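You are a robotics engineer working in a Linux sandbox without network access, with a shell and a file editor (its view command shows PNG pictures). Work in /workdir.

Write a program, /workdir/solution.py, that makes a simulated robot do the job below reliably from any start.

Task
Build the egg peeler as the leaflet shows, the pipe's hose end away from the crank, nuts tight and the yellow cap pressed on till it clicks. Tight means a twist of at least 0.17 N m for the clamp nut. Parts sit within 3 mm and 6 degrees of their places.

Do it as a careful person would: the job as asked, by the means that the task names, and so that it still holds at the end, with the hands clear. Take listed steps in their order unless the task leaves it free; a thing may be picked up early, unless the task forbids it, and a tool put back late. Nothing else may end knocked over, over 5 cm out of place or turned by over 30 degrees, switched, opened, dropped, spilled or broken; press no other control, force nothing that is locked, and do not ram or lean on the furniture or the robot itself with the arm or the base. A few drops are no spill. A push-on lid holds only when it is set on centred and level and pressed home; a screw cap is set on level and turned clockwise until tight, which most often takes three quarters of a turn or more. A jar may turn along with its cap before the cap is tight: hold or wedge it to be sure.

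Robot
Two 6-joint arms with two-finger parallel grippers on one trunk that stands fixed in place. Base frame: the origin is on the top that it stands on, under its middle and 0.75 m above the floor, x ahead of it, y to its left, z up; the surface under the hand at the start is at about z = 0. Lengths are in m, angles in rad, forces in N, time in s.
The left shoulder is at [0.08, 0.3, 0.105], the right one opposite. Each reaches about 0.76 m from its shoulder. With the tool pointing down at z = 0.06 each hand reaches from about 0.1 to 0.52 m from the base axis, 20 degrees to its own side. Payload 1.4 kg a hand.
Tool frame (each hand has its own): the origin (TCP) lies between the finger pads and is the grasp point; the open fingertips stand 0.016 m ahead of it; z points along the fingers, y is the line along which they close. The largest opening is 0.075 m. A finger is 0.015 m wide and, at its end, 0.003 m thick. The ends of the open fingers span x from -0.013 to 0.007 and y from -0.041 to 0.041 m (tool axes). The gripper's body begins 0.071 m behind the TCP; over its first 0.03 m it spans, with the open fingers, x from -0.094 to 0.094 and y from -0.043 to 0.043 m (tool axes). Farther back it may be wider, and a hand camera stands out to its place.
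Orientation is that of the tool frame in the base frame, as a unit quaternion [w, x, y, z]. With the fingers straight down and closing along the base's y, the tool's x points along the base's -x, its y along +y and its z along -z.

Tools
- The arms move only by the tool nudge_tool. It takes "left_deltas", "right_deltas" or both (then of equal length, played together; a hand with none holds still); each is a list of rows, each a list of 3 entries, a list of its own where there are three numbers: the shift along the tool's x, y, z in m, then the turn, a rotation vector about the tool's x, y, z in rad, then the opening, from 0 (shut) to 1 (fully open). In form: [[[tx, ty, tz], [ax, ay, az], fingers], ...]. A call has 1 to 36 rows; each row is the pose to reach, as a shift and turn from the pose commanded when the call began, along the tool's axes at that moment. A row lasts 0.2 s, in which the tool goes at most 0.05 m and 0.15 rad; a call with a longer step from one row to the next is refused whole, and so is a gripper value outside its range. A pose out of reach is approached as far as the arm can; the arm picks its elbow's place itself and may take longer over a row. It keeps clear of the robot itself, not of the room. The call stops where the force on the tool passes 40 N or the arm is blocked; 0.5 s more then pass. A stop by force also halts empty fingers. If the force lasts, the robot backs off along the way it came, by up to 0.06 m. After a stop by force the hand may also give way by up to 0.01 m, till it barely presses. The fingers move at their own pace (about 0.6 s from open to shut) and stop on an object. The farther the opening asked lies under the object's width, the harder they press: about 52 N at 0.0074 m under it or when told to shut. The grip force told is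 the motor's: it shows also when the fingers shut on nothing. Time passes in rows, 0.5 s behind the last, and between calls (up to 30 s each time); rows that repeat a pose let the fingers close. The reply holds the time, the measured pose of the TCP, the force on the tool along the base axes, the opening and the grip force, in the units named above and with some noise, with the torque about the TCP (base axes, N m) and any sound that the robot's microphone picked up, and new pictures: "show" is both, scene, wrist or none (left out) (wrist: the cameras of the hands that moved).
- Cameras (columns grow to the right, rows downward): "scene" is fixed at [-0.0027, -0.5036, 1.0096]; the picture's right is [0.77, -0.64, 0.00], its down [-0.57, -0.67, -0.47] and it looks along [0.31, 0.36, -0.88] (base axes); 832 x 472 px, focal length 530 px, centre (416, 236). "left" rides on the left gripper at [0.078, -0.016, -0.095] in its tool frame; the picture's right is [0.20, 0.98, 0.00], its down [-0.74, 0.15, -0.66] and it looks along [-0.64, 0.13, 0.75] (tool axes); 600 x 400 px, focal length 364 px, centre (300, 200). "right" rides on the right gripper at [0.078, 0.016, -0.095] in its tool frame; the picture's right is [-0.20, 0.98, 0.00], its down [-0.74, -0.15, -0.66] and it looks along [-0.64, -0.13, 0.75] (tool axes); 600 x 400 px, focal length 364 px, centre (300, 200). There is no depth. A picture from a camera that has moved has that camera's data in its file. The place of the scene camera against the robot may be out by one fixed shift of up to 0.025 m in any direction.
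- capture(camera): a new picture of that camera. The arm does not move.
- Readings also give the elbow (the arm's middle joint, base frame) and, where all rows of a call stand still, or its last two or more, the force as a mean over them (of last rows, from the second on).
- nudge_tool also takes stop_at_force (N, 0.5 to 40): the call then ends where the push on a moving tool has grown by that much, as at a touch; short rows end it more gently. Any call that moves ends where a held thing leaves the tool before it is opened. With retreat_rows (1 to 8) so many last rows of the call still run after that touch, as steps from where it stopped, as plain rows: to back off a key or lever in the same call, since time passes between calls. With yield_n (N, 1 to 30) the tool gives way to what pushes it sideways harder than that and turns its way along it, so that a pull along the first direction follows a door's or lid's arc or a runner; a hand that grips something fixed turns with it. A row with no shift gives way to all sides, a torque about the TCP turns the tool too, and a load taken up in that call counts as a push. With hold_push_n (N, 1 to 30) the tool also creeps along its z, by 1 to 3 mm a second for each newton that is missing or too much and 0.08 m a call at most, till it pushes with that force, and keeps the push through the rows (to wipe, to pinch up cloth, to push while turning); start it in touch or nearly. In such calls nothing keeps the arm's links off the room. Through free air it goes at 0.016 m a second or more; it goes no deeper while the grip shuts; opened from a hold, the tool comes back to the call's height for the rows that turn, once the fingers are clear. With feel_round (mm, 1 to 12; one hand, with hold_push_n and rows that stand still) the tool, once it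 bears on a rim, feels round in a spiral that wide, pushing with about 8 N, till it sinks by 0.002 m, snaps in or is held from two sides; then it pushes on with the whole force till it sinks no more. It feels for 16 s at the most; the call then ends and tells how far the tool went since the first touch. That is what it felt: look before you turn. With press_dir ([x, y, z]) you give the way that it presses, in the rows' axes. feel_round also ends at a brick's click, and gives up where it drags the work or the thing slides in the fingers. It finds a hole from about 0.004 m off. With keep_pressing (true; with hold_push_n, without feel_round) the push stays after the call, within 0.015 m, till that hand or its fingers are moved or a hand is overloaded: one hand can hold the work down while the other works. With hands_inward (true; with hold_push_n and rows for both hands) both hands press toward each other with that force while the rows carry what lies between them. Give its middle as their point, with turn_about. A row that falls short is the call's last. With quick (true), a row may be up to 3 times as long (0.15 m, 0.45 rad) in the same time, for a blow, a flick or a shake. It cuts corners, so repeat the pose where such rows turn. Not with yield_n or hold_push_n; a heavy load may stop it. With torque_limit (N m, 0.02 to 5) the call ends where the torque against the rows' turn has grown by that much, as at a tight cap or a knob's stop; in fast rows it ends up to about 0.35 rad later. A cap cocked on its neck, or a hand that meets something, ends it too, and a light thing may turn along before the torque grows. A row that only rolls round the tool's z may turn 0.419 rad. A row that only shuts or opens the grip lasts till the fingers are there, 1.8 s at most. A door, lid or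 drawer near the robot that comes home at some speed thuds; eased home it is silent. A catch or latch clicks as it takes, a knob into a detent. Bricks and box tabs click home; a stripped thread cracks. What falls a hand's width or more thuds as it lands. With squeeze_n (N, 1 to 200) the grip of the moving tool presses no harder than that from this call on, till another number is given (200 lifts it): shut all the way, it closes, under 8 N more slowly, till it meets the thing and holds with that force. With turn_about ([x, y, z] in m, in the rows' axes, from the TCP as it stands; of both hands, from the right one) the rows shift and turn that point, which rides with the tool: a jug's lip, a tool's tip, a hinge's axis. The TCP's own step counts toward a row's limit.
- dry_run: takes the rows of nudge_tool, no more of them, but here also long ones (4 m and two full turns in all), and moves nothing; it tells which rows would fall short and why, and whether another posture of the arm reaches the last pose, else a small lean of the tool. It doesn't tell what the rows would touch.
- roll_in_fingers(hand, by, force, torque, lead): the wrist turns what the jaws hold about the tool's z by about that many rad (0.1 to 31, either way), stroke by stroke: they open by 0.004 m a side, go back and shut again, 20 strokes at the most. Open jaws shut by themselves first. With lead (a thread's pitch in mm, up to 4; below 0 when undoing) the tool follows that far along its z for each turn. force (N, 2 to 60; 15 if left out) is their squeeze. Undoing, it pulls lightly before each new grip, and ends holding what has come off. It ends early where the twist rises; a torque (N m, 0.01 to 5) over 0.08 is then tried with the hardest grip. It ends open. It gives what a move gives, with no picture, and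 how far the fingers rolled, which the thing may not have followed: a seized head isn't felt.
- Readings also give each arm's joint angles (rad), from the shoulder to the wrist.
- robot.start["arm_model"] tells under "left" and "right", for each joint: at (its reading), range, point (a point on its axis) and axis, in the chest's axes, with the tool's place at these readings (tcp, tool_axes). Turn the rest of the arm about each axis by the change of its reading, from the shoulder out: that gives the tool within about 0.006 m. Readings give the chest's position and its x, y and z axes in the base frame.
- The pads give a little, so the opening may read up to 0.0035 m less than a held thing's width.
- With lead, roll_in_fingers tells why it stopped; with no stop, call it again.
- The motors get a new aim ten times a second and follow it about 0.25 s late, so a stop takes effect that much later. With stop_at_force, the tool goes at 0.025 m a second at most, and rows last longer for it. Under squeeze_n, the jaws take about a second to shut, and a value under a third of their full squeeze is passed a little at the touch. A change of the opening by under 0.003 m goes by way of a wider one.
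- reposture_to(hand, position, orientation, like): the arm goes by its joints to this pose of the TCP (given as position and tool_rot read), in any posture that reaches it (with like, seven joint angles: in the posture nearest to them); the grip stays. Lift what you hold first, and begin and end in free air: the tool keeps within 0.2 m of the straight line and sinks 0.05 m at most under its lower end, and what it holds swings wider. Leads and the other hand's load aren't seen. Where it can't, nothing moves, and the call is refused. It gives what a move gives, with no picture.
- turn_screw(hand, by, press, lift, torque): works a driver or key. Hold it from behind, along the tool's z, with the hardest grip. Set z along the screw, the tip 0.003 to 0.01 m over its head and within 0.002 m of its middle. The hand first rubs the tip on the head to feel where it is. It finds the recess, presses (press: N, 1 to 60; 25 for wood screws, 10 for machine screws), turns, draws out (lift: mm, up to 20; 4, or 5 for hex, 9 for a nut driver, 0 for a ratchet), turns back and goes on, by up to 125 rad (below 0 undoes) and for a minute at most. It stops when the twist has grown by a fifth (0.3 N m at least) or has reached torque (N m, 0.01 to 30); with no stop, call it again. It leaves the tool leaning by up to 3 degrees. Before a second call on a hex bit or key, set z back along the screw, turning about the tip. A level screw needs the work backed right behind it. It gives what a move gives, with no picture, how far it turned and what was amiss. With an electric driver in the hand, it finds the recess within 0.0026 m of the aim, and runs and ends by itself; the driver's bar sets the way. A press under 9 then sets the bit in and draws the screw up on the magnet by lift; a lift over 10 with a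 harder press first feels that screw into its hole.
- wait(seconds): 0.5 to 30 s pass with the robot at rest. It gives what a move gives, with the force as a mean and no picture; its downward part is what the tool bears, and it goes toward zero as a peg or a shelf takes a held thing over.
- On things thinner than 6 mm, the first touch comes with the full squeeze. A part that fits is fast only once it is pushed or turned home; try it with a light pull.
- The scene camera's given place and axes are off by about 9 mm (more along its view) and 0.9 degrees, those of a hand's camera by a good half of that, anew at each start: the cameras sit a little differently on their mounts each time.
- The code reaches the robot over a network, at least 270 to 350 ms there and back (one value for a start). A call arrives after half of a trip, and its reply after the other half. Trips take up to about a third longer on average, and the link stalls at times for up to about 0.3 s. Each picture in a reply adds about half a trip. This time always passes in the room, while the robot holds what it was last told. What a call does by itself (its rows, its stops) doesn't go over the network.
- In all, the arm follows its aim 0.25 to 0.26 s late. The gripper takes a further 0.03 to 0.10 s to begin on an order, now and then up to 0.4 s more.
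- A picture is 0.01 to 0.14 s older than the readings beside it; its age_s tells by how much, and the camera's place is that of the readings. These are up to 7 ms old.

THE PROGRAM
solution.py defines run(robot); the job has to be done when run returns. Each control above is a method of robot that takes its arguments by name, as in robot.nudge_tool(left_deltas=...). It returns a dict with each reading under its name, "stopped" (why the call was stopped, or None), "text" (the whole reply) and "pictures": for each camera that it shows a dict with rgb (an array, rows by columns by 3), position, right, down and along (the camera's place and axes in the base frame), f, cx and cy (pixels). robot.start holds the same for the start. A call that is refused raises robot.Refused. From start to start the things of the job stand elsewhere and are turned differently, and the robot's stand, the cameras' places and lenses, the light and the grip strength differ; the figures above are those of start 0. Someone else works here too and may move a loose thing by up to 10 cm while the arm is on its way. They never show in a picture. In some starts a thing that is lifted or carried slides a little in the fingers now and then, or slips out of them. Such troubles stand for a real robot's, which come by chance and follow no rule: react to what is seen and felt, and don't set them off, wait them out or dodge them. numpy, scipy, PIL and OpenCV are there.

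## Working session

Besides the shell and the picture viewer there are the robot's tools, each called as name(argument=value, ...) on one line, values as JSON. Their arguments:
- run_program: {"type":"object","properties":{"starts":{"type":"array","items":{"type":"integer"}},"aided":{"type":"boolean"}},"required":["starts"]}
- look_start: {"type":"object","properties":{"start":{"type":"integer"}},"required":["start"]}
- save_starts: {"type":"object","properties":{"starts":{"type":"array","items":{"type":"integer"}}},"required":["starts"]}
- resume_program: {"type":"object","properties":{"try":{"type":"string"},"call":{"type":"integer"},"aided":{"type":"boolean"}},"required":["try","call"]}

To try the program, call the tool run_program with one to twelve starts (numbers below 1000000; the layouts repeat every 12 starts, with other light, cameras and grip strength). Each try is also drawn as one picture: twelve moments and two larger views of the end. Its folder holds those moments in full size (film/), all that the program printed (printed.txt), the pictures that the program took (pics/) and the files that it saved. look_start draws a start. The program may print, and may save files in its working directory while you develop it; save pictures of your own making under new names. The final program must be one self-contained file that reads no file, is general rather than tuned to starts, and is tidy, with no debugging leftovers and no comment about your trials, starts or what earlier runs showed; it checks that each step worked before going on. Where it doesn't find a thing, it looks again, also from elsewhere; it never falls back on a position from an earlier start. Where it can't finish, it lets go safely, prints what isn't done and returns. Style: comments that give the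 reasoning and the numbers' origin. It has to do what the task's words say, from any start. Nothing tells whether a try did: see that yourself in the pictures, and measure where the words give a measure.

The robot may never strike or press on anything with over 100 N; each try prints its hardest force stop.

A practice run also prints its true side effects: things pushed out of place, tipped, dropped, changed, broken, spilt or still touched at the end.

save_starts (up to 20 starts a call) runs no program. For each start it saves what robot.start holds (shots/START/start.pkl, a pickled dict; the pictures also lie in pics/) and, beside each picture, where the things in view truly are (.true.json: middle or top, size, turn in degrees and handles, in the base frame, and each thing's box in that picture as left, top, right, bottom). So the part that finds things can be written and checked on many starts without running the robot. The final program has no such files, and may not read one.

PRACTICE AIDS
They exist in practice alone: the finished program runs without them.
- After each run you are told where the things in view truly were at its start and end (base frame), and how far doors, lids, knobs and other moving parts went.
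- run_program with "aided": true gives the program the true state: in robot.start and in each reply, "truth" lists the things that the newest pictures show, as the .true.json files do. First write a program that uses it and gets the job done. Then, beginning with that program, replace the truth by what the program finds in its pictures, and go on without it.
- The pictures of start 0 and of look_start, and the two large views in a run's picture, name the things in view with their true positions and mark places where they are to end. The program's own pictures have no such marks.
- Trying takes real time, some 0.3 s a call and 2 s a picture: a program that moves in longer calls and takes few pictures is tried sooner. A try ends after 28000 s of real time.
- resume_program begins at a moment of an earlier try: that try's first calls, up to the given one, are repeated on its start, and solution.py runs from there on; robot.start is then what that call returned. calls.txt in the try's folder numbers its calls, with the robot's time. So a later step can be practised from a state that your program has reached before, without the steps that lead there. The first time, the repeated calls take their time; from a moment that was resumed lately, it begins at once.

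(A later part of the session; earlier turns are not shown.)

```bash
cd /workdir; ls; ls src; wc -l src/*.py; cat src/f_scene.py
```

```text
__pycache__
bench.py
build.py
cal3.pkl
cand.py
caps.py
crops.py
crowd.pkl
dev.py
dev2.py
dev_solution.py
devtools.py
dims.py
dims2.py
dry2.pkl
e039.txt
e040.txt
e042.txt
e044.txt
e1.py
e10.py
e11.py
e12.py
e13.py
e14.py
e15.py
e16.py
e17.py
e18.py
e2.py
e3.py
e4.py
e5.py
e6.py
e7.py
e8.py
e9.py
edit.py
ends.py
ends036.txt
final.py
final_036.py
final_040.py
final_042.py
final_044.py
fr.pkl
fr2.pkl
kin.py
last.py
lay.py
lib.py
m1.txt
mock.py
mockr.py
mont.py
o1.txt
o2.txt
p.sh
pick_sheet.py
pics
runs
shots
show.py
solution.py
src
src_old1
src_old10
src_old11
src_old12
src_old13
src_old2
src_old3
src_old4
src_old5
src_old6
src_old7
src_old8
src_old9
start0
summ.py
t1.py
t10.py
t11.py
t12.py
t120.py
t121.py
t122.py
t123.py
t124.py
t13.py
t130.py
t131.py
t14.py
t15.py
t16.py
t17.py
t18.py
t19.py
t2.py
t20.py
t21.py
t22.py
t23.py
t24.py
t25.py
t26.py
t27.py
t28.py
t29.py
t3.py
t30.py
t31.py
t32.py
t33.py
t34.py
t35.py
t36.py
t37.py
t38.py
t39.py
t4.py
t40.py
t41.py
t42.py
t43.py
t44.py
t45.py
t46.py
t47.py
t48.py
t49.py
t5.py
t50.py
t51.py
t52.py
t53.py
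t54.py
t55.py
t56.py
t57.py
t58.py
t59.py
t6.py
t60.py
t61.py
t62.py
t63.py
t64.py
t65.py
t66.py
t67.py
t68.py
t69.py
t7.py
t70.py
t71.py
t72.py
t73.py
t74.py
t75.py
t76.py
t77.py
t78.py
t79.py
t8.py
t80.py
t81.py
t82.py
t83.py
t84.py
t85.py
t86.py
t87.py
t88.py
t89.py
t9.py
t90.py
t91.py
t92.py
t93.py
t94.py
t95.py
t96.py
t97.py
v
vis0.py
a_geom.py
b_models.py
c_vision.py
d_kin.py
e_arm.py
f_scene.py
g_reach.py
h_motion.py
i_survey.py
j_hands.py
k_fit.py
l_job.py
   266 src/a_geom.py
   170 src/b_models.py
   362 src/c_vision.py
    71 src/d_kin.py
   168 src/e_arm.py
   283 src/f_scene.py
   193 src/g_reach.py
   213 src/h_motion.py
   299 src/i_survey.py
   398 src/j_hands.py
   308 src/k_fit.py
   123 src/l_job.py
  2854 total


# ---------------------------------------------------------------- what lies where

def laid_flat(T):
    return shift(*T[:2, 3]) @ turn(EZ, heading(T[:, 0]))


class Thing:
    """Something on the table. A part that has been fitted has a `seat`: its pose on the frame."""

    def __init__(self, kind, T, belief=0.0):
        self.kind, self.shape, self.pose, self.belief = kind, kind.shape, T, belief
        self.seat = None
        self.held = False
        self.proof = 0.0  # for a nut: how clear the sight was that last showed it to lie the other way up

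    @property
    def place(self):
        return self.pose[:3, 3]

    def overlaps(self, other):
        if np.linalg.norm(self.place - other.place) > self.kind.radius + other.kind.radius:
            return False
        return any(np.mean(a.shape.depth(apply(inv(a.pose) @ b.pose, b.shape.body)) > -2.5 * MM) > 0.45
                   for a, b in ((self, other), (other, self)))


# The robot's own fixed parts: the camera mast and the column of each arm.
MAST = Shape([post(0, 0, 56, (0, 60)), post(0, 0, 36, (60, 900))])
ARM_FOOT = Shape([post(0, 0, 42, (0, 70))])
ROBOT_PARTS = [(MAST, np.eye(4))] + [(ARM_FOOT, shift(*BASE[hand])) for hand in HANDS]


class Relief:
    """The height of the table and all that stands on it, in cells of 1 mm. What is clear of it
    can be reached from straight above."""

    LOW, SIZE = np.array([-0.3, -0.9]), (1200, 1800)

    def __init__(self, bodies):
        self.height = np.zeros(self.SIZE, np.float32)
        for shape, T in bodies:
            for solid in shape.solids:
                self._add(solid, T)
        self._widened = {0: self.height}

    def _add(self, solid, T):
        corners = (apply(T, solid.corners)[:, :2] - self.LOW) / MM
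        low = np.clip(np.ceil(corners.min(0)).astype(int), 0, self.SIZE)
        high = np.clip(np.floor(corners.max(0)).astype(int) + 1, 0, self.SIZE)
        x, y = (np.float32(self.LOW[k] + MM * np.arange(low[k], high[k])) for k in (0, 1))
        top = np.full((len(x), len(y)), 9, np.float32)
        bottom = -top
        for nx, ny, nz, d in np.float32(solid.planes @ inv(T)):
            level = -(nx * x[:, None] + (ny * y + d)) / (nz if abs(nz) > 1e-5 else np.float32(1e-5))
            if nz >= -1e-5:
                np.minimum(top, level, out=top)
            else:
                np.maximum(bottom, level, out=bottom)
        window = self.height[low[0]:high[0], low[1]:high[1]]
        np.maximum(window, np.where(top >= bottom, top, 0), out=window)

    def under(self, X, widen=0):
        """The greatest height within `widen` mm of each point."""
        if widen not in self._widened:
            self._widened[widen] = cv2.dilate(self.height, np.ones((2 * widen + 1,) * 2, np.uint8))
        i, j = (np.clip((X[..., k] - self.LOW[k]) / MM + 0.5, 0, self.SIZE[k] - 1).astype(np.int32)
                for k in (0, 1))
        return self._widened[widen][i, j]

    def clearance(self, X, widen=0):
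        return (X[..., 2] - self.under(X, widen)).min(-1)


PLATES = {TRAY: 8 * MM, FRAME: PLATE_TOP * MM}  # the heights at which other things lie on these


class Scene:
    """All that has been found, and the means to find the rest in pictures."""

    def __init__(self):
        self.things = []
        self.mirages = []  # things once believed in, that a closer look did not bear out

    def of(self, kind):
        return [thing for thing in self.things if thing.kind is kind]

    @property
    def frame(self):
        return self.of(FRAME)[0]

    def missing(self, kinds):
        return [kind for kind in kinds if len(self.of(kind)) < kind.count]

    @property
    def fitted(self):
        return [thing for thing in self.things if thing.seat is not None]

    def loose(self, kind):
        return [thing for thing in self.of(kind) if thing.seat is None]

    def assembly(self):
        return Group([(FRAME.shape, np.eye(4))] + [(thing.shape, thing.seat) for thing in self.fitted])

    def move_frame(self, T):
        self.frame.pose = T
        for thing in self.fitted:
            thing.pose = T @ thing.seat

    def bodies(self, without=()):
        return (ROBOT_PARTS + [(WALL, leaflet.pose) for leaflet in self.of(LEAFLET)]
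                + [(thing.shape, thing.pose) for thing in self.things if thing not in without and not thing.held])

    def hiders(self, view, T, radius, without=()):
        """The bodies that may stand between the camera and something at T."""
        sight = T[:3, 3] - view.eye
        kept = []
        for shape, where in self.bodies(without):
            to = apply(where, shape.corners.mean(0)) - view.eye
            off = to - sight * np.clip(to @ sight / (sight @ sight), 0, 1)
            if np.linalg.norm(off) < radius + shape.radius and shape is not WALL:
                kept.append((shape, where))
        return kept

    def under(self, place):
        """The tray or the frame whose plate lies under a place, if any does."""
        for kind, top in PLATES.items():
            for thing in self.of(kind):
                if kind.shape.depth(apply(inv(thing.pose), [[*place[:2], thing.place[2] + top - MM]]))[0] > 0:
                    return thing
        return None

    def ground(self, place):
        support = self.under(place)
        return PLATES[support.kind] if support else 0.0

    def at_rest(self, kind, T):
        """How a part comes to rest that is let go on the ground at T, flat or leaning a little."""
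        rest = kind.rest_like(T)
        up = rest[2, :3] if kind.spin is None or abs(rest[2, :3] @ kind.spin) > 0.9 else T[2, :3]
        up = up * np.sign(up @ T[2, :3])
        return pose(swing(T[:3, :3] @ up, EZ) @ T[:3, :3], (*T[:2, 3], self.ground(T[:2, 3]) + rest[2, 3]))

    def first_fit(self, view, kind, T):
        """Bring a rough find down to its ground and fit it; parts also lean on edges and pegs."""
        if kind in PARTS:
            T = view.at_height(T, T[2, 3] + self.ground(T[:2, 3]))
            hiders = self.hiders(view, T, kind.radius, self.of(TRAY))
            return rate(view, kind, T, hiders, (3, 2, 1.3, 0.8), leeway(8, 3, 12, 10))
        return rate(view, kind, T, ROBOT_PARTS, (8, 5, 3, 1.5, 0.8), leeway(25, 1, 0.3, 8))

    def weigh(self, kind, T, views):
        """A thing at about T as all views together show it, with how well they bear it out."""
        total, information, pull = 0, leeway(20, 5, 15, 15), np.zeros(6)
        weight = 0.35 if kind.radius < 0.03 else 0.1  # a small shape fits by chance more easily
        body = apply(T, kind.shape.body)
        worths = [view.shows(body).mean() ** 2 * min(1, (0.4 / np.linalg.norm(T[:3, 3] - view.eye)) ** 3)
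                  for view in views]
        for k in np.argsort(worths)[::-1][:min(5, np.count_nonzero(worths))]:
            view = views[k]
            hiders = self.hiders(view, T, kind.radius, self.of(TRAY)) if kind in PARTS else ROBOT_PARTS
            match = rate(view, kind, T, hiders, (4, 2.2, 1.2, 0.8), leeway(4, 3, 5, 4))
            worth = match.share ** 2 * min(1, (0.4 / np.linalg.norm(T[:3, 3] - view.eye)) ** 3)
            total, weight = total + worth * match.score, weight + worth
            if match.score > 0.4:
                known = np.linalg.inv(np.linalg.inv(match.certainty + leeway(40, 40, 60, 60)) + view.errors(T))
                information, pull = information + known, pull + known @ gap_between(match.pose, T)
        T = nudged(T, np.linalg.solve(information, pull))
        return Thing(kind, T if kind in PARTS else laid_flat(T), total / weight)

    def refit(self, view, thing, reach, prior):
        """A known thing as one picture shows it, up to `reach` from where it was."""
        hiders = self.hiders(view, thing.pose, thing.kind.radius, [thing] + self.of(TRAY))
        starts = thing.pose, view.at_height(slid(view, thing.shape, thing.pose, reach, hiders), thing.place[2])
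        return max((rate(view, thing.kind, T, hiders, (6, 4, 2.5, 1.5, 0.8), prior) for T in starts),
                   key=lambda match: match.score)

    def reconsider(self, thing, views):
        """The best that new views make of a known part. A long one fits nearly as well when it is
        shifted along itself, and a small round one when it is tipped, so these are tried too."""
        kind, others = thing.kind, copy.copy(self)
        others.things = [other for other in self.things if other is not thing]

        def best(guesses):
            found = [others.weigh(kind, T, views) for T in guesses]
            return max(found, key=lambda new: new.belief + 0.015 * (new is found[0]) - (not others.has_room(new)))

        T = best([thing.pose] + [self.refit(view, thing, 0.03, leeway(6, 1, 4, 8)).pose for view in views]).pose
        guesses = [T @ shift(x * MM) for x in (-13, -6, 6, 13)] * bool(kind.long)
        if kind.radius < 0.03:
            tips = [(0, 0), *itertools.product(np.arange(0, 360, 45) * DEG, (35 * DEG, 90 * DEG))]
            guesses = [shift(*T[:3, 3]) @ turn(EZ, angle) @ turn(EY, tip) for angle, tip in tips]
        found = best([T] + guesses)
        level = pose(self.at_rest(kind, found.pose)[:3, :3], found.place)
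        if kind.apart(level, found.pose) < 2 * MM:  # no more than pictures err by
            found.pose = level
        return found

    def follow_trays(self, views):
        """A tray that has been pushed is moved in the scene too, with what lies on it."""
        for tray in self.of(TRAY):
            match = max((self.first_fit(view, TRAY, tray.pose) for view in views),
                        key=lambda match: match.score * match.share)
            if match.share < 0.3 or TRAY.apart(match.pose, tray.pose) < 5 * MM:
                continue
            moved = self.weigh(TRAY, match.pose, views)
            note("  tray", moved.belief, gap_between(moved.pose, tray.pose) * U)
            if moved.belief > 0.48 and TRAY.apart(moved.pose, tray.pose) > 6 * MM:
                push = moved.pose @ inv(tray.pose)
                for thing in [thing for thing in self.things if self.under(thing.place) is tray]:
                    thing.pose = push @ thing.pose

    def is_unexplained(self, view, kind, T):
        """Whether a picture shows other than known things where it has a rough find."""
        hiders = self.hiders(view, T, kind.radius, self.of(TRAY))
        return view.shows(apply(T, kind.shape.body), hiders).mean() > 0.35

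    def candidates(self, kind, rest, views, overheads):
        rough = sorted(((score, T, overhead.view) for overhead in overheads
                        for score, T in overhead.search(kind, rest) if score > 0.28), key=lambda entry: -entry[0])
        rough = ((T, view) for _, T, view in rough if self.is_unexplained(view, kind, T))
        tried, found = [], []
        for T, view in itertools.islice(rough, 10 + 8 * kind.count):
            if any(kind.apart(T, other) < 9 * MM for other in tried):
                continue
            match = self.first_fit(view, kind, T)
            if match.score > 0.33 and self.has_room(Thing(kind, match.pose)):
                found.append(self.weigh(kind, match.pose, views))
                tried += [T, found[-1].pose] * bool(match.score > 0.6)
        if kind is LEAFLET and found:  # its long edges fit as well when it is taken too far to one side
            T = max(found, key=lambda thing: thing.belief).pose
            found += [self.weigh(kind, T @ shift(y=y), views) for y in np.arange(-0.3, 0.31, 0.02)]
        return found

    def cradled(self, kind, views):
        places = [tray.pose @ shift(*np.array(place) * MM) @ turn(EZ, side * np.pi / 2)
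                  for tray in self.of(TRAY) for place in CRADLED.get(kind, ()) for side in BOTH]
        return [self.weigh(kind, T, views) for T in places]

    def doubts(self, thing):
        return sum(other.kind is thing.kind and thing.overlaps(other) for other in self.mirages)

    def admit(self, found, least):
        for thing in sorted(found, key=lambda thing: -thing.belief):
            if thing.belief > least + 0.13 * self.doubts(thing) and self.missing([thing.kind]) and self.has_room(thing):
                if thing.kind is TRAY:
                    thing.shape = FITTED_TRAYS["left" if thing.place[1] > 0 else "right"]
                self.things.append(thing)

    def find(self, kinds, views, overheads, least):
        """Add what is missing of these kinds and is borne out at least that well. Large things
        come first, so that none of their features is taken for a small thing, and the usual way
        of lying before the others."""
        doubtful = []
        for kind in sorted(self.missing(kinds), key=lambda kind: -kind.radius):
            found = self.cradled(kind, views)
            self.admit(found, max(least, CERTAIN))
            for rest in range(len(kind.rests)):
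                if self.missing([kind]):
                    found += self.candidates(kind, rest, views, overheads)
                    self.admit(found, max(least, CERTAIN))
            doubtful += found
        self.admit(doubtful, least)

    def has_room(self, thing):
        if thing.kind in PARTS and any(np.mean(TRAY_RIM.depth(apply(inv(tray.pose) @ thing.pose, thing.shape.body))
                                               > -2 * MM) > 0.45 for tray in self.of(TRAY)):
            return False
        solid = [other for other in self.things if other.kind is not TRAY or thing.kind is TRAY]
        return not any(thing.overlaps(other) for other in solid if not other.held)


def rate(view, kind, T, hiders, blurs, prior):
    """Fit a model and mark it down for as much of it as has the wrong colour."""
    match = fit(view, kind.shape, T, prior, blurs, hiders)
    body = apply(match.pose, kind.shape.body)
    body = body[view.shows(body, hiders)]
    colour = view.colour_at(body, kind.colour).mean() if len(body) > 2 else 0.5
    return match._replace(score=match.score * (0.4 + 0.6 * ramp(colour, 0, 0.6)))


CERTAIN = 0.56
```

```bash
cd /workdir; cat src/i_survey.py; cat src/b_models.py
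```

```text
# ---------------------------------------------------------------- looking around

# Places on the table, 2 cm apart, that one of the arms can reach.
CELLS = np.array([(x, y, 0.012) for x in np.arange(0.02, 0.73, 0.02) for y in np.arange(-0.66, 0.67, 0.02)])
CELLS = CELLS[np.min([np.linalg.norm(CELLS - BASE[hand], axis=1) for hand in HANDS], axis=0) < 0.64]
CELLS = CELLS[np.min([np.linalg.norm(CELLS - T[:3, 3], axis=1) for _, T in ROBOT_PARTS], axis=0) > 0.06]

# Until they have been found, the frame and the parts may stand anywhere, and the leaflet anywhere
# at the back. While both arms move, each keeps to its half; else the other one is parked.
ANYTHING_LOW = (Shape([box((-100, 760), (-700, 700), (0, 108))]), np.eye(4))
ANY_LEAFLET = (Shape([slab((-700, 700), [(-480, 0), (-630, 270), (-760, 270), (-760, 0)])]), turn(EZ, np.pi / 2))
FENCE = Shape([box((-100, 430), (-40, 40), (0, 600))])
PARKED = {hand: np.array([1.0 * side, -0.3, 1.6, 1.3, 0, 0]) for hand, side in SIDE.items()}
PARKED_ARM = Shape([box((-105, 110), (-48, 48), (0, 420)), box((110, 340), (-60, 60), (0, 420))])


def sharpness(points, cameras):
    """How well, from 0 to 1, cameras [..., 4, 4] show things at points, by distance and slant."""
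    sight = np.float32(points) - np.float32(cameras[..., None, :3, 3])
    far = np.linalg.norm(sight, axis=-1)
    return np.minimum((0.27 / far) ** 2, 1) * ramp(-sight[..., 2] / far, 0.2, 0.6)


def rough_frames(view):
    """Poses that the frame may have in a picture; its two piers look alike from either end."""
    found = [T for _, T in Overhead(view, ROBOT_PARTS).search(FRAME, 0)[:3]]
    return found + [T @ shift(sum(PIERS) * MM) @ turn(EZ, np.pi) for T in found]


def around(places, spread):
    """Weights for CELLS: high near the places, and a little everywhere."""
    apart = np.linalg.norm(CELLS[:, None, :2] - np.array(places)[:, :2], axis=2).min(1)
    return np.exp(-0.5 * (apart / spread) ** 2) + 0.012


class Viewpoints:
    """Postures from which one arm can look at the table, on its own side and over everything."""

    def __init__(self, arm):
        self.arm = arm
        low, high = (-1.7, 0.1, 0.24, 2.0, -1.0, -2.0), (1.7, 0.44, 0.52, 3.5, 1.0, 2.0)
        q = bend_arm(*np.random.default_rng(0).uniform(low, high, (40000, 6)).T)
        q = q[(ease(q) > 0.1) & (crowding(arm.hand, np.nan_to_num(q)) < -0.01)][:6000]
        relief = Relief(ROBOT_PARTS + [ANYTHING_LOW, ANY_LEAFLET, (FENCE, shift(y=-0.04 * SIDE[arm.hand]))])
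        free = np.minimum(clearance(relief, arm.true_tool(q), FULL_GAP, 14), motor_clearance(relief, arm.hand, q, 14))
        self.postures = q[free > 0.03][:1500]
        # Directions from the camera, in steps of 10 pixels, in which the fingers leave the view free.
        slopes = np.stack([*np.meshgrid(np.arange(-29, 30), np.arange(-19, 16)), np.full((35, 59), 36.4)], -1)
        rays = apply(arm.mount, slopes.reshape(-1, 3))
        hidden = np.any([shape.hides(apply(inv(T), rays), apply(inv(T), arm.mount[:3, 3]), 3 * MM)
                         for shape, T in fingers_at(np.eye(4), FULL_GAP)], axis=0)
        self.free = np.pad(~hidden.reshape(35, 59), 1)
        self.freshness = np.ones(len(self.postures))

    def take(self, number):
        """That posture. It and those near it are passed over for the next few pictures."""
        eyes = self.cameras()[:, :3, 3]
        near = np.exp(-(np.linalg.norm(eyes - eyes[number], axis=1) / 0.07) ** 2)
        self.freshness = (0.1 + 0.9 * self.freshness) * (1 - near)
        return self.postures[number]

    def cameras(self):
        return self.arm.true_tool(self.postures) @ self.arm.mount

    def sights(self, points):
        """How well each posture shows each point."""
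        cameras = np.float32(self.cameras())
        X = (np.float32(points) - cameras[:, None, :3, 3]) @ cameras[:, :3, :3]
        u, v = (np.clip(36.4 * X[..., k] / np.maximum(X[..., 2], 1e-3) + middle, 0, 2 * middle).astype(int)
                for k, middle in ((0, 30), (1, 20)))
        return self.free[np.minimum(v, 36), u] * sharpness(points, cameras)


class Lookout(Rig):
    """The robot with its picture of the table, and the ways to keep that up to date."""

    def __init__(self, robot):
        super().__init__(robot)
        self.scene = Scene()
        self.viewpoints = {arm: Viewpoints(arm) for arm in self.arms}
        self.sightings = []

    def relief(self, arm=None, without=(), both=False):
        """What an arm has to keep clear of; the other arm is parked, unless both move."""
        bodies = self.scene.bodies(without) + [ANY_LEAFLET] * bool(self.scene.missing([LEAFLET]))
        bodies += [ANYTHING_LOW] * bool(self.scene.missing([FRAME]))
        for hand in HANDS:
            if arm and hand != arm.hand:
                bodies.append((FENCE, shift(y=0.04 * SIDE[hand])) if both else
                              (PARKED_ARM, shift(*BASE[hand]) @ turn(EZ, PARKED[hand][0])))
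        return Relief(bodies)

    def park(self, arms):
        for arm in arms:
            if np.abs(arm.joints - PARKED[arm.hand]).max() > 0.1:
                self.travel({arm: (PARKED[arm.hand], self.relief())})

    def go(self, arm, q):
        self.park([other for other in self.arms if other is not arm])
        self.travel({arm: (q, self.relief(arm))})

    def look_from(self, goals):
        """Send arms to postures on their own sides, and take a picture with each."""
        with contextlib.suppress(Trouble):  # a picture from short of there is of use too
            self.travel({arm: (q, self.relief(arm, both=len(goals) > 1)) for arm, q in goals.items()})
        return self.looks(list(goals))

    def look_at(self, unseen, arms):
        """Take the pictures that show the most of what is unseen (a weight for each of CELLS,
        which is lowered by as much as they do show)."""
        goals, left, open_ = {}, unseen.copy(), unseen > 0.01 * unseen.max()
        for arm in arms:
            points = self.viewpoints[arm]
            sights = points.sights(CELLS[open_])
            way = np.abs(points.postures - arm.joints).max(1)
            best = (sights @ np.float32(left[open_]) * (1 - 0.04 * way) * points.freshness).argmax()
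            goals[arm] = points.take(best)
            left[open_] *= 1 - 0.8 * sights[best]
        views = self.look_from(goals)
        for view in views:
            unseen *= self.left_unseen(view)
        return views

    def view_of(self, thing, arm, earlier=()):
        """A picture that shows a thing whole and near, from another side than the earlier ones, and
        if it can be by this arm. How far along itself a long thing lies shows only from its side."""
        points, axis = apply(thing.pose, thinned(thing.shape.corners, 30)) + 3 * MM * EZ, thing.pose[:3, 0]
        bodies, options = [(shape, inv(T)) for shape, T in self.scene.bodies([thing])], []
        for looker, viewpoints in self.viewpoints.items():
            sights, cameras = viewpoints.sights(points), viewpoints.cameras()
            ways = unit(thing.place - cameras[:, :3, 3])
            effort = 8 + np.abs(viewpoints.postures - looker.joints).max(1)
            effort += 8 * looker.reluctance(cameras @ inv(looker.mount))
            worth = (sights > 0).mean(1) ** 3 * sights.mean(1) * (1 + viewpoints.freshness) / effort
            worth *= 1 + 2 * (looker is arm)
            if thing.kind.long:
                worth *= 0.1 + ramp(np.abs(ways @ axis), 0.6, 0.15)
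                worth *= 0.3 + ramp(np.abs(ways @ np.cross(axis, EZ)), 0.1, 0.5)
            for view in earlier:
                worth *= 0.1 + ramp(np.linalg.norm(ways - unit(thing.place - view.eye), axis=1), 0.15, 0.7)
            for k in np.argsort(worth)[-15:]:
                hidden = np.any([shape.hides(apply(back, points), apply(back, cameras[k, :3, 3]))
                                 for shape, back in bodies], axis=0)
                options.append((worth[k] * (1.05 - hidden.mean()) ** 2, looker, k))
        _, looker, k = max(options, key=lambda option: option[0])
        looker.opening = 1.0
        self.go(looker, self.viewpoints[looker].take(k))
        return self.look(looker)

    def study(self, thing, arm):
        """Bring a loose part's pose up to date with two pictures."""
        views = [self.view_of(thing, arm)]
        views.append(self.view_of(thing, arm, views))
        self.scene.follow_trays(views)
        found = self.scene.reconsider(thing, views)
        note(" study", thing.kind.name, [view.arm.hand[0] for view in views], found.belief, gap_between(thing.kind.nearest(found.pose, thing.pose), thing.pose) * U, [int(1000 * np.linalg.norm(view.eye - thing.place)) for view in views])
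        # Round, shiny parts show the least; and what is found a second time is taken more on trust.
        if found.belief < max((0.4 if thing.kind.spin is EX else 0.5) - 0.1 * self.scene.doubts(thing), 0.3):
            raise Missing(thing)
        thing.pose = thing.kind.nearest(found.pose, thing.pose)

    def left_unseen(self, view):
        """What a picture leaves of the chance that something lies at each of CELLS unnoticed."""
        left = 1 - 0.8 * view.shows(CELLS, self.scene.bodies(self.scene.of(TRAY))) * sharpness(CELLS, view.pose)
        for leaflet in self.scene.of(LEAFLET):
            x, y, _ = apply(inv(leaflet.pose), CELLS).T
            left[(x > 0.18) | ((x > 0.03) & (np.abs(y) < 0.2))] = 0
        return left

    def survey(self):
        views = self.find_frame()
        views += self.study_frame()
        unseen = np.ones(len(CELLS))
        for view in views:
            view.refresh()
            unseen *= self.left_unseen(view)
        for _ in range(4):
            views += self.look_at(unseen, self.arms)
        self.search((TRAY, LEAFLET, *PARTS), unseen, views)

    def find_frame(self):
        """Look at the middle of the table till the frame shows whole. The first pictures also
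        tell where each camera sits on its gripper."""
        unseen = np.exp(-0.5 * (((CELLS - [0.35, 0, 0]) / [0.12, 0.17, 1]) ** 2).sum(1))
        views, mounts, found = [], {}, []
        for round_ in range(8):
            new = self.look_at(unseen, self.arms)
            views += new
            for view in new:
                mount, score = measure_mount(view)
                if score > mounts.get(view.arm, 0):
                    mounts[view.arm], view.arm.measured_mount = score, mount
                    view.arm.set_errors(view.arm.errors)
                view.refresh()
                found += [(rate(view, FRAME, T, ROBOT_PARTS, (8, 5, 3, 1.5, 0.8), UNCALIBRATED), view)
                          for T in rough_frames(view)]
            match, view = max(found, key=lambda entry: entry[0].score * ramp(entry[0].share, 0.3, 0.9))
            if round_ > 0 and match.score * ramp(match.share, 0.3, 0.9) > 0.68 - 0.03 * round_:
                self.sightings.append(sighting(view, match))
                self.scene.things.append(Thing(FRAME, calibrate(self.arms, self.sightings)))
                self.sight_frame([other for other in views if other is not view])
                return views
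        raise Trouble("the frame is not to be seen")

    def sight_frame(self, views):
        """Calibrate the arms further with those of the views that show the frame well."""
        frame = self.scene.frame
        for view in views:
            view.refresh()
            matches = [rate(view, FRAME, T, ROBOT_PARTS, (8, 5, 3, 1.5, 0.8), UNCALIBRATED)
                       for T in (frame.pose, slid(view, FRAME.shape, frame.pose, 0.04))]
            match = max(matches, key=lambda match: match.score)
            if match.score > 0.6 and match.share > 0.4:
                self.sightings.append(sighting(view, match))
                frame.pose = calibrate(self.arms, self.sightings)

    def study_frame(self):
        """Look at the frame from postures that differ as much as they can in every joint."""
        views, tried = [], {arm: [s.joints for s in self.sightings if s.arm is arm] for arm in self.arms}
        for round_ in range(7):
            if round_ >= 3 and min(sum(s.arm is arm for s in self.sightings) for arm in self.arms) >= 5:
                break
            goals = {}
            for arm, points in self.viewpoints.items():
                sights = points.sights(apply(self.scene.frame.pose, thinned(FRAME.shape.edges, 60)[:, :3]))
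                worth = (sights > 0).mean(1) ** 3 * sights.mean(1) ** 0.5
                good = points.postures[np.argsort(worth)[-70:]]
                apart = (good[:, None] - np.array(tried[arm] + [np.full(6, 9)])) * [1, 1, 1, 1, 1, 0.4]
                goals[arm] = good[np.linalg.norm(apart, axis=2).min(1).argmax()]
                tried[arm].append(goals[arm])
            views += self.look_from(goals)
            self.sight_frame(views[-2:])
        return views

    def search(self, kinds, unseen, views):
        """Find what is missing of these kinds, in the views given and in as many more as it takes.
        The longer it takes, the fainter a find will do; each is checked from close by later."""
        overheads = []
        for least in (0.56, 0.54, 0.5, 0.46, 0.42, 0.38, 0.34, 0.34):
            hiders = self.scene.bodies(self.scene.of(TRAY))
            overheads += [Overhead(view, hiders) for view in views[len(overheads):]]
            self.scene.find([kind for kind in kinds if kind.facing], views, overheads, least - 0.14)
            self.scene.find([kind for kind in kinds if not kind.facing], views, overheads, least)
            if not self.scene.missing(kinds):
                return
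            for _ in range(2):
                views += self.look_at(unseen, self.arms)

    def seek(self, kind, places):
        """Search for what is missing of one kind, at first around some places."""
        self.park(self.arms)
        for arm in self.arms:
            arm.opening = 1.0
        unseen = around(places, 0.06) if len(places) else np.ones(len(CELLS))
        self.search([kind], unseen, self.look_at(unseen, self.arms) + self.look_at(unseen, self.arms))

    def fit_frame(self, view, known, starts=()):
        """The frame with all that is on it, as one more picture shows it. `known` is the inverse
        variance of its pose so far; the new one is returned."""
        frame = self.scene.frame
        hiders = self.scene.hiders(view, frame.pose, FRAME.radius, [frame] + self.scene.fitted) + view.arm.held(view)
        matches = [fit(view, self.scene.assembly(), T, known, (5, 3, 1.5, 0.8), hiders) for T in (frame.pose, *starts)]
        match = max(matches, key=lambda match: match.score + 0.05 * (match is matches[0]))
        if match.score < 0.5:  # a load can shift the arm in its play by 2 mm, unseen by the motors
            freer = fit(view, self.scene.assembly(), match.pose, known / 8, (5, 3, 1.5, 0.8), hiders)
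            if freer.score > match.score + 0.1:
                match, known = freer, known / 8
        note("  frame", match.score, match.share, gap_between(match.pose, frame.pose) * U)
        moved = np.linalg.norm(match.pose[:3, 3] - frame.place)
        if match.score < 0.25 + min(10 * moved, 0.08) and match.share > 0.15:  # chance edges give up to 0.2
            raise Missing(frame)
        self.scene.move_frame(match.pose)
        return np.linalg.inv(np.linalg.inv(match.certainty + known) + np.linalg.inv(leeway(0.3, 0.3, 0.1, 0.1)))

    def place_frame(self, view):
        """The same for a first picture from another posture, in which the arm's errors differ."""
        start = slid(view, self.scene.assembly(), self.scene.frame.pose, 0.012, view.arm.held(view))
        return self.fit_frame(view, leeway(1.5, 1, 0.3, 0.4), [start])

    def seek_frame(self):
        self.park(self.arms)
        frame, whole = self.scene.frame, self.scene.assembly()
        unseen = around(apply(frame.pose, FRAME.shape.body), 0.03)
        for round_ in range(10):
            if round_ == 4:  # it is not near where it was
                unseen = around([frame.place], 0.15)
            found = [fit(view, whole, T, leeway(25, 1.5, 0.4, 8), (8, 5, 3, 1.5, 0.8), ROBOT_PARTS)
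                     for view in self.look_at(unseen, [arm for arm in self.arms if not arm.load])
                     for T in [frame.pose] + rough_frames(view)]
            match = max(found, key=lambda match: match.score * ramp(match.share, 0.3, 0.7))
            note("  seek frame", match.score, match.share, gap_between(match.pose, frame.pose) * U)
            if match.score * ramp(match.share, 0.3, 0.7) > 0.48:
                return self.scene.move_frame(laid_flat(match.pose))
        raise Missing(frame)


UNCALIBRATED = leeway(30, 30, 6, 10)  # how far off a picture can be before the arm is calibrated


# ---------------------------------------------------------------- the kit
# Sizes are in mm, measured on the parts. The frame's origin is on the table under the middle
# of its plate, with x toward the crank; most other origins are at the part's middle.

PIERS, STUD_Y, ROLLER_Y, GUARD_Y, SPINDLE_XY = (-125, 45), 47, 13, 35, (113, -13)
PLATE_TOP, PIER_TOP, STUD_TOP, SLOT_FLOOR, BOSS_TOP, SPINDLE_TOP = 16, 49.6, 99.6, 60.5, 48, 105.4
BOTH = (-1, 1)


def frame_shape():
    solids = [box((-149.5, 149.5), (-64.5, 64.5), (4, PLATE_TOP)),
              post(*SPINDLE_XY, 10.75, (PLATE_TOP, BOSS_TOP)),
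              post(*SPINDLE_XY, 4.9, (BOSS_TOP, SPINDLE_TOP), False)]
    for x, inward in zip(PIERS, (1, -1)):
        solids.append(box((x - 10.5, x + 10.5), (-58.5, 58.5), (PLATE_TOP, PIER_TOP)))
        back, wall, mouth = x + inward * np.array([13.2, 15.45, 27.3])
        for side in BOTH:
            y = side * GUARD_Y
            solids += [post(x, side * STUD_Y, 2.7, (PIER_TOP, STUD_TOP), False),
                       box((back, mouth), (y - 6.6, y + 6.6), (PLATE_TOP, SLOT_FLOOR)),
                       box((back, wall), (y - 6.6, y + 6.6), (SLOT_FLOOR, 82))]
            solids += [box((wall, mouth), (y + 2.8 * s, y + 6.6 * s), (SLOT_FLOOR, 82)) for s in BOTH]
    return Shape(solids)


def pan_shape():
    def wall(xs, ys):
        return hull([(x - lean * np.sign(x), y - lean * np.sign(y), z)
                     for x in xs for y in ys for z, lean in ((-11, 0.5), (13.6, 0))])
    return Shape([box((-72, 72), (-26.6, 26.6), (-14, -11))]
                 + [wall((-72.5, 72.5), (24.7 * s, 27.1 * s)) for s in BOTH]
                 + [wall((70.1 * s, 72.5 * s), (-27.1, 27.1)) for s in BOTH])


def block_shape():
    bar = (-8.95, 8.95)
    middle = [(-8.3, -4.5), (8.3, -4.5), (8.3, 9.2), (5.7, 13), (-5.7, 13), (-8.3, 9.2)]
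    outer = [(47, -4.5), (47, 13), (20.3, 13), (17.7, 9.2), (17.7, -4.5)]
    return Shape([box(bar, (-47, 47), (-13, -4.5)), slab(bar, middle)]
                 + [post(0, STUD_Y * s, 11, (-13, 13)) for s in BOTH]
                 + [slab(bar, [(y * s, z) for y, z in outer]) for s in BOTH],
                 [bore(0, STUD_Y * s, z, 3.5) for s in BOTH for z in (-13, 13)])


def clamp_shape():
    """Its origin is 20 mm over its underside."""
    prong = [(11.3, 30), (11.3, 44), (8.5, 44), (6.7, 41), (6.7, 30)]
    return Shape([box((-8.9, 8.9), (-47, 47), (-20, -11.7)),
                  box((-3.85, 3.85), (-11.3, 11.3), (-11.7, 30))]
                 + [post(0, STUD_Y * s, 11, (-20, -11.7)) for s in BOTH]
                 + [slab((-3.85, 3.85), [(y * s, z) for y, z in prong]) for s in BOTH],
                 [bore(0, STUD_Y * s, z, 3.35) for s in BOTH for z in (-20, -11.7)])


def shaft(radius, span, painted=True):
    return rod(EX, (0, 0, 0), radius, span, painted)


def roller_shape(driven):
    """Its origin is in the middle of the rubber; the gears are toward +x."""
    solids = [shaft(12, (-73, 73)), shaft(13, (98.2, 106), False),
              shaft(4, (-99.5, 117.6 if driven else 98.2), False)]
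    return Shape(solids + [shaft(8.5, (117.6, 127.5), False)] * driven)


def pipe_shape():
    """Its origin is midway between the collars; the hose end is toward -x."""
    return Shape([shaft(6, (-112.1, 93.6)), shaft(6.65, (-123.7, -112.1), False)]
                 + [shaft(9.2, (78 * s - 1.2, 78 * s + 1.2)) for s in BOTH])


def ring_shape(radius, height, hole):
    return Shape([post(0, 0, radius, (-height / 2, height / 2))],
                 [bore(0, 0, s * height / 2, hole) for s in BOTH])


def wheel_shape():
    """Its origin is on its axis, 10 mm over its underside; the handle is toward +x."""
    return Shape([post(0, 0, 40, (-10, -2)), post(0, 0, 11.9, (-2, 12)),
                  post(31, 0, 6.75, (-2, 30), False)], [bore(0, 0, z, 5.15) for z in (-10, 12)])


def cap_shape():
    return Shape([post(0, 0, 9.9, (-8, 5))], [bore(0, 0, -8, 5)])


TRAY_RIM = Shape([box((152, 160), (-125, 125), (8, 29))])


def tray_shape(fittings):
    return Shape([box((-160, 160), (-125, 125), (0, 8)), *TRAY_RIM.solids, *fittings])


def cradles():
    places = [(x, y, 11) for x in (-11, 44) for y in (-73, 97)] + [(101, y, 13) for y in (-73, 50)]
    return [box((x - w, x + w), (y - 4, y + 4), (8, 30), False) for x, y, w in places]


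def pegs():
    return ([post(-133, y, 2.5, (8, 17), False) for y in (-90, -30, 30, 90)]
            + [post(-12, 80, 4, (8, 19), False), post(69, -74, 4, (8, 19), False)]
            + [box((x - 8.5, x + 8.5), (y - 4.5, y + 4.5), (8, 20), False) for x in (55, 110) for y in (4, 96)])


def leaflet_shape():
    """An A3 sheet on a stand, leaning back by 29 degrees; the origin is under its lower edge."""
    return Shape([hull([(x + back, y, z) for x, z in ((0, 2), (147, 267)) for back in (0, 2) for y in (-210, 210)])])


class Kind:
    """A kind of thing. `ups` are the directions of its own that can point up when it lies loose;
    `spin` is the axis about which it is round, `flips` those of half turns that leave it alike.
    `facing` marks furnishings, which are set up with their front toward the robot. A `weight` (N)
    is given where it is enough to pull the arm down."""

    def __init__(self, name, shape, colour, count=1, ups=(EZ,), spin=None, flips=(), facing=False, weight=0.0):
        self.name, self.shape, self.colour, self.count = name, shape, colour, count
        self.spin, self.facing, self.weight = spin, facing, weight
        self.twins = [np.eye(4)] + [turn(axis, np.pi) for axis in flips]
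        self.radius = np.linalg.norm(shape.corners, axis=1).max()
        self.long = np.ptp(shape.corners[:, 0]) > 0.13  # a hand that holds it sees only one of its ends
        self.rests = [pose(swing(up, EZ), (0, 0, -(shape.corners @ unit(up)).min())) for up in ups]

    def nearest(self, T, other):
        """Of the poses that look just like T, the one that is turned least against `other`."""
        options = [T @ twin for twin in self.twins]
        if self.spin is not None:
            options = [pose(swing(other[:3, :3] @ self.spin, A[:3, :3] @ self.spin) @ other[:3, :3], A[:3, 3])
                       for A in options]
        return max(options, key=lambda A: np.trace(A[:3, :3].T @ other[:3, :3]))

    def lengthwise_as(self, T, other, point):
        """T, for a long thing shifted along itself till that point is as far along it as in `other`."""
        return T @ shift(self.long * apply(inv(T), point)[0] - self.long * apply(inv(other), point)[0])

    def rest_like(self, T):
        """The way of lying that T comes nearest to."""
        return min(self.rests, key=lambda rest: min(self.apart(turn(EZ, angle) @ pose(rest[:3, :3]), pose(T[:3, :3]))
                                                    for angle in np.arange(0, 360, 30) * DEG))

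    def apart(self, T, other):
        """About how far the points of this kind of thing lie apart in two poses."""
        step = gap_between(self.nearest(T, other), other)
        return np.linalg.norm(step[:3]) + self.radius * np.linalg.norm(step[3:])


FRAME = Kind("frame", frame_shape(), "green")
PAN = Kind("shell pan", pan_shape(), "yellow", flips=[EZ], weight=0.4)
BLOCK = Kind("bearing block", block_shape(), "pale", 2, (EZ, -EZ, EX), flips=[EZ])
DRIVE = Kind("drive roller", roller_shape(True), "orange", spin=EX, weight=1.45)
IDLER = Kind("idle roller", roller_shape(False), "blue", spin=EX, weight=1.4)
CLAMP = Kind("bearing clamp", clamp_shape(), "pale", 2, (EZ, EX - 0.13 * EZ), flips=[EZ])
NUT = Kind("clamp nut", ring_shape(11.4, 14, 3.1), "dark", 4, (EZ, EX), EZ, [EX])
GUARD = Kind("side guard", Shape([box((-68.6, 68.6), (-1.9, 1.9), (-20.8, 20.8))]), "red", 2,
             (EZ, EY), flips=[EX, EY, EZ])
SPACER = Kind("spacer", ring_shape(11, 26, 5.4), "pale", 1, (EZ, EX), EZ, [EX])
WHEEL = Kind("crank wheel", wheel_shape(), "teal", 1, (EZ, -EZ - 0.41 * EX))
CAP = Kind("spindle cap", cap_shape(), "yellow", 1, (EZ, EX), EZ)
PIPE = Kind("spray pipe", pipe_shape(), "copper", spin=EX, weight=0.4)
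PARTS = (PAN, BLOCK, DRIVE, IDLER, CLAMP, NUT, GUARD, SPACER, WHEEL, CAP, PIPE)
TRAY = Kind("tray", tray_shape([]), "wood", 2, facing=True)
FITTED_TRAYS = {"left": tray_shape(cradles()), "right": tray_shape(pegs())}
LEAFLET = Kind("leaflet", leaflet_shape(), "pale", facing=True)
WALL = Shape([box((188, 230), (-700, 700), (0, 500))])  # behind the leaflet, in its axes

# Where the long parts lie on the trays while they are in their cradles and holders (mm).
CRADLED = {DRIVE: [(-11, 12, 26)], IDLER: [(44, 12.5, 26)], PIPE: [(101, -12.7, 28)],
           GUARD: [(55, 50, 31), (110, 50, 31)]}
```

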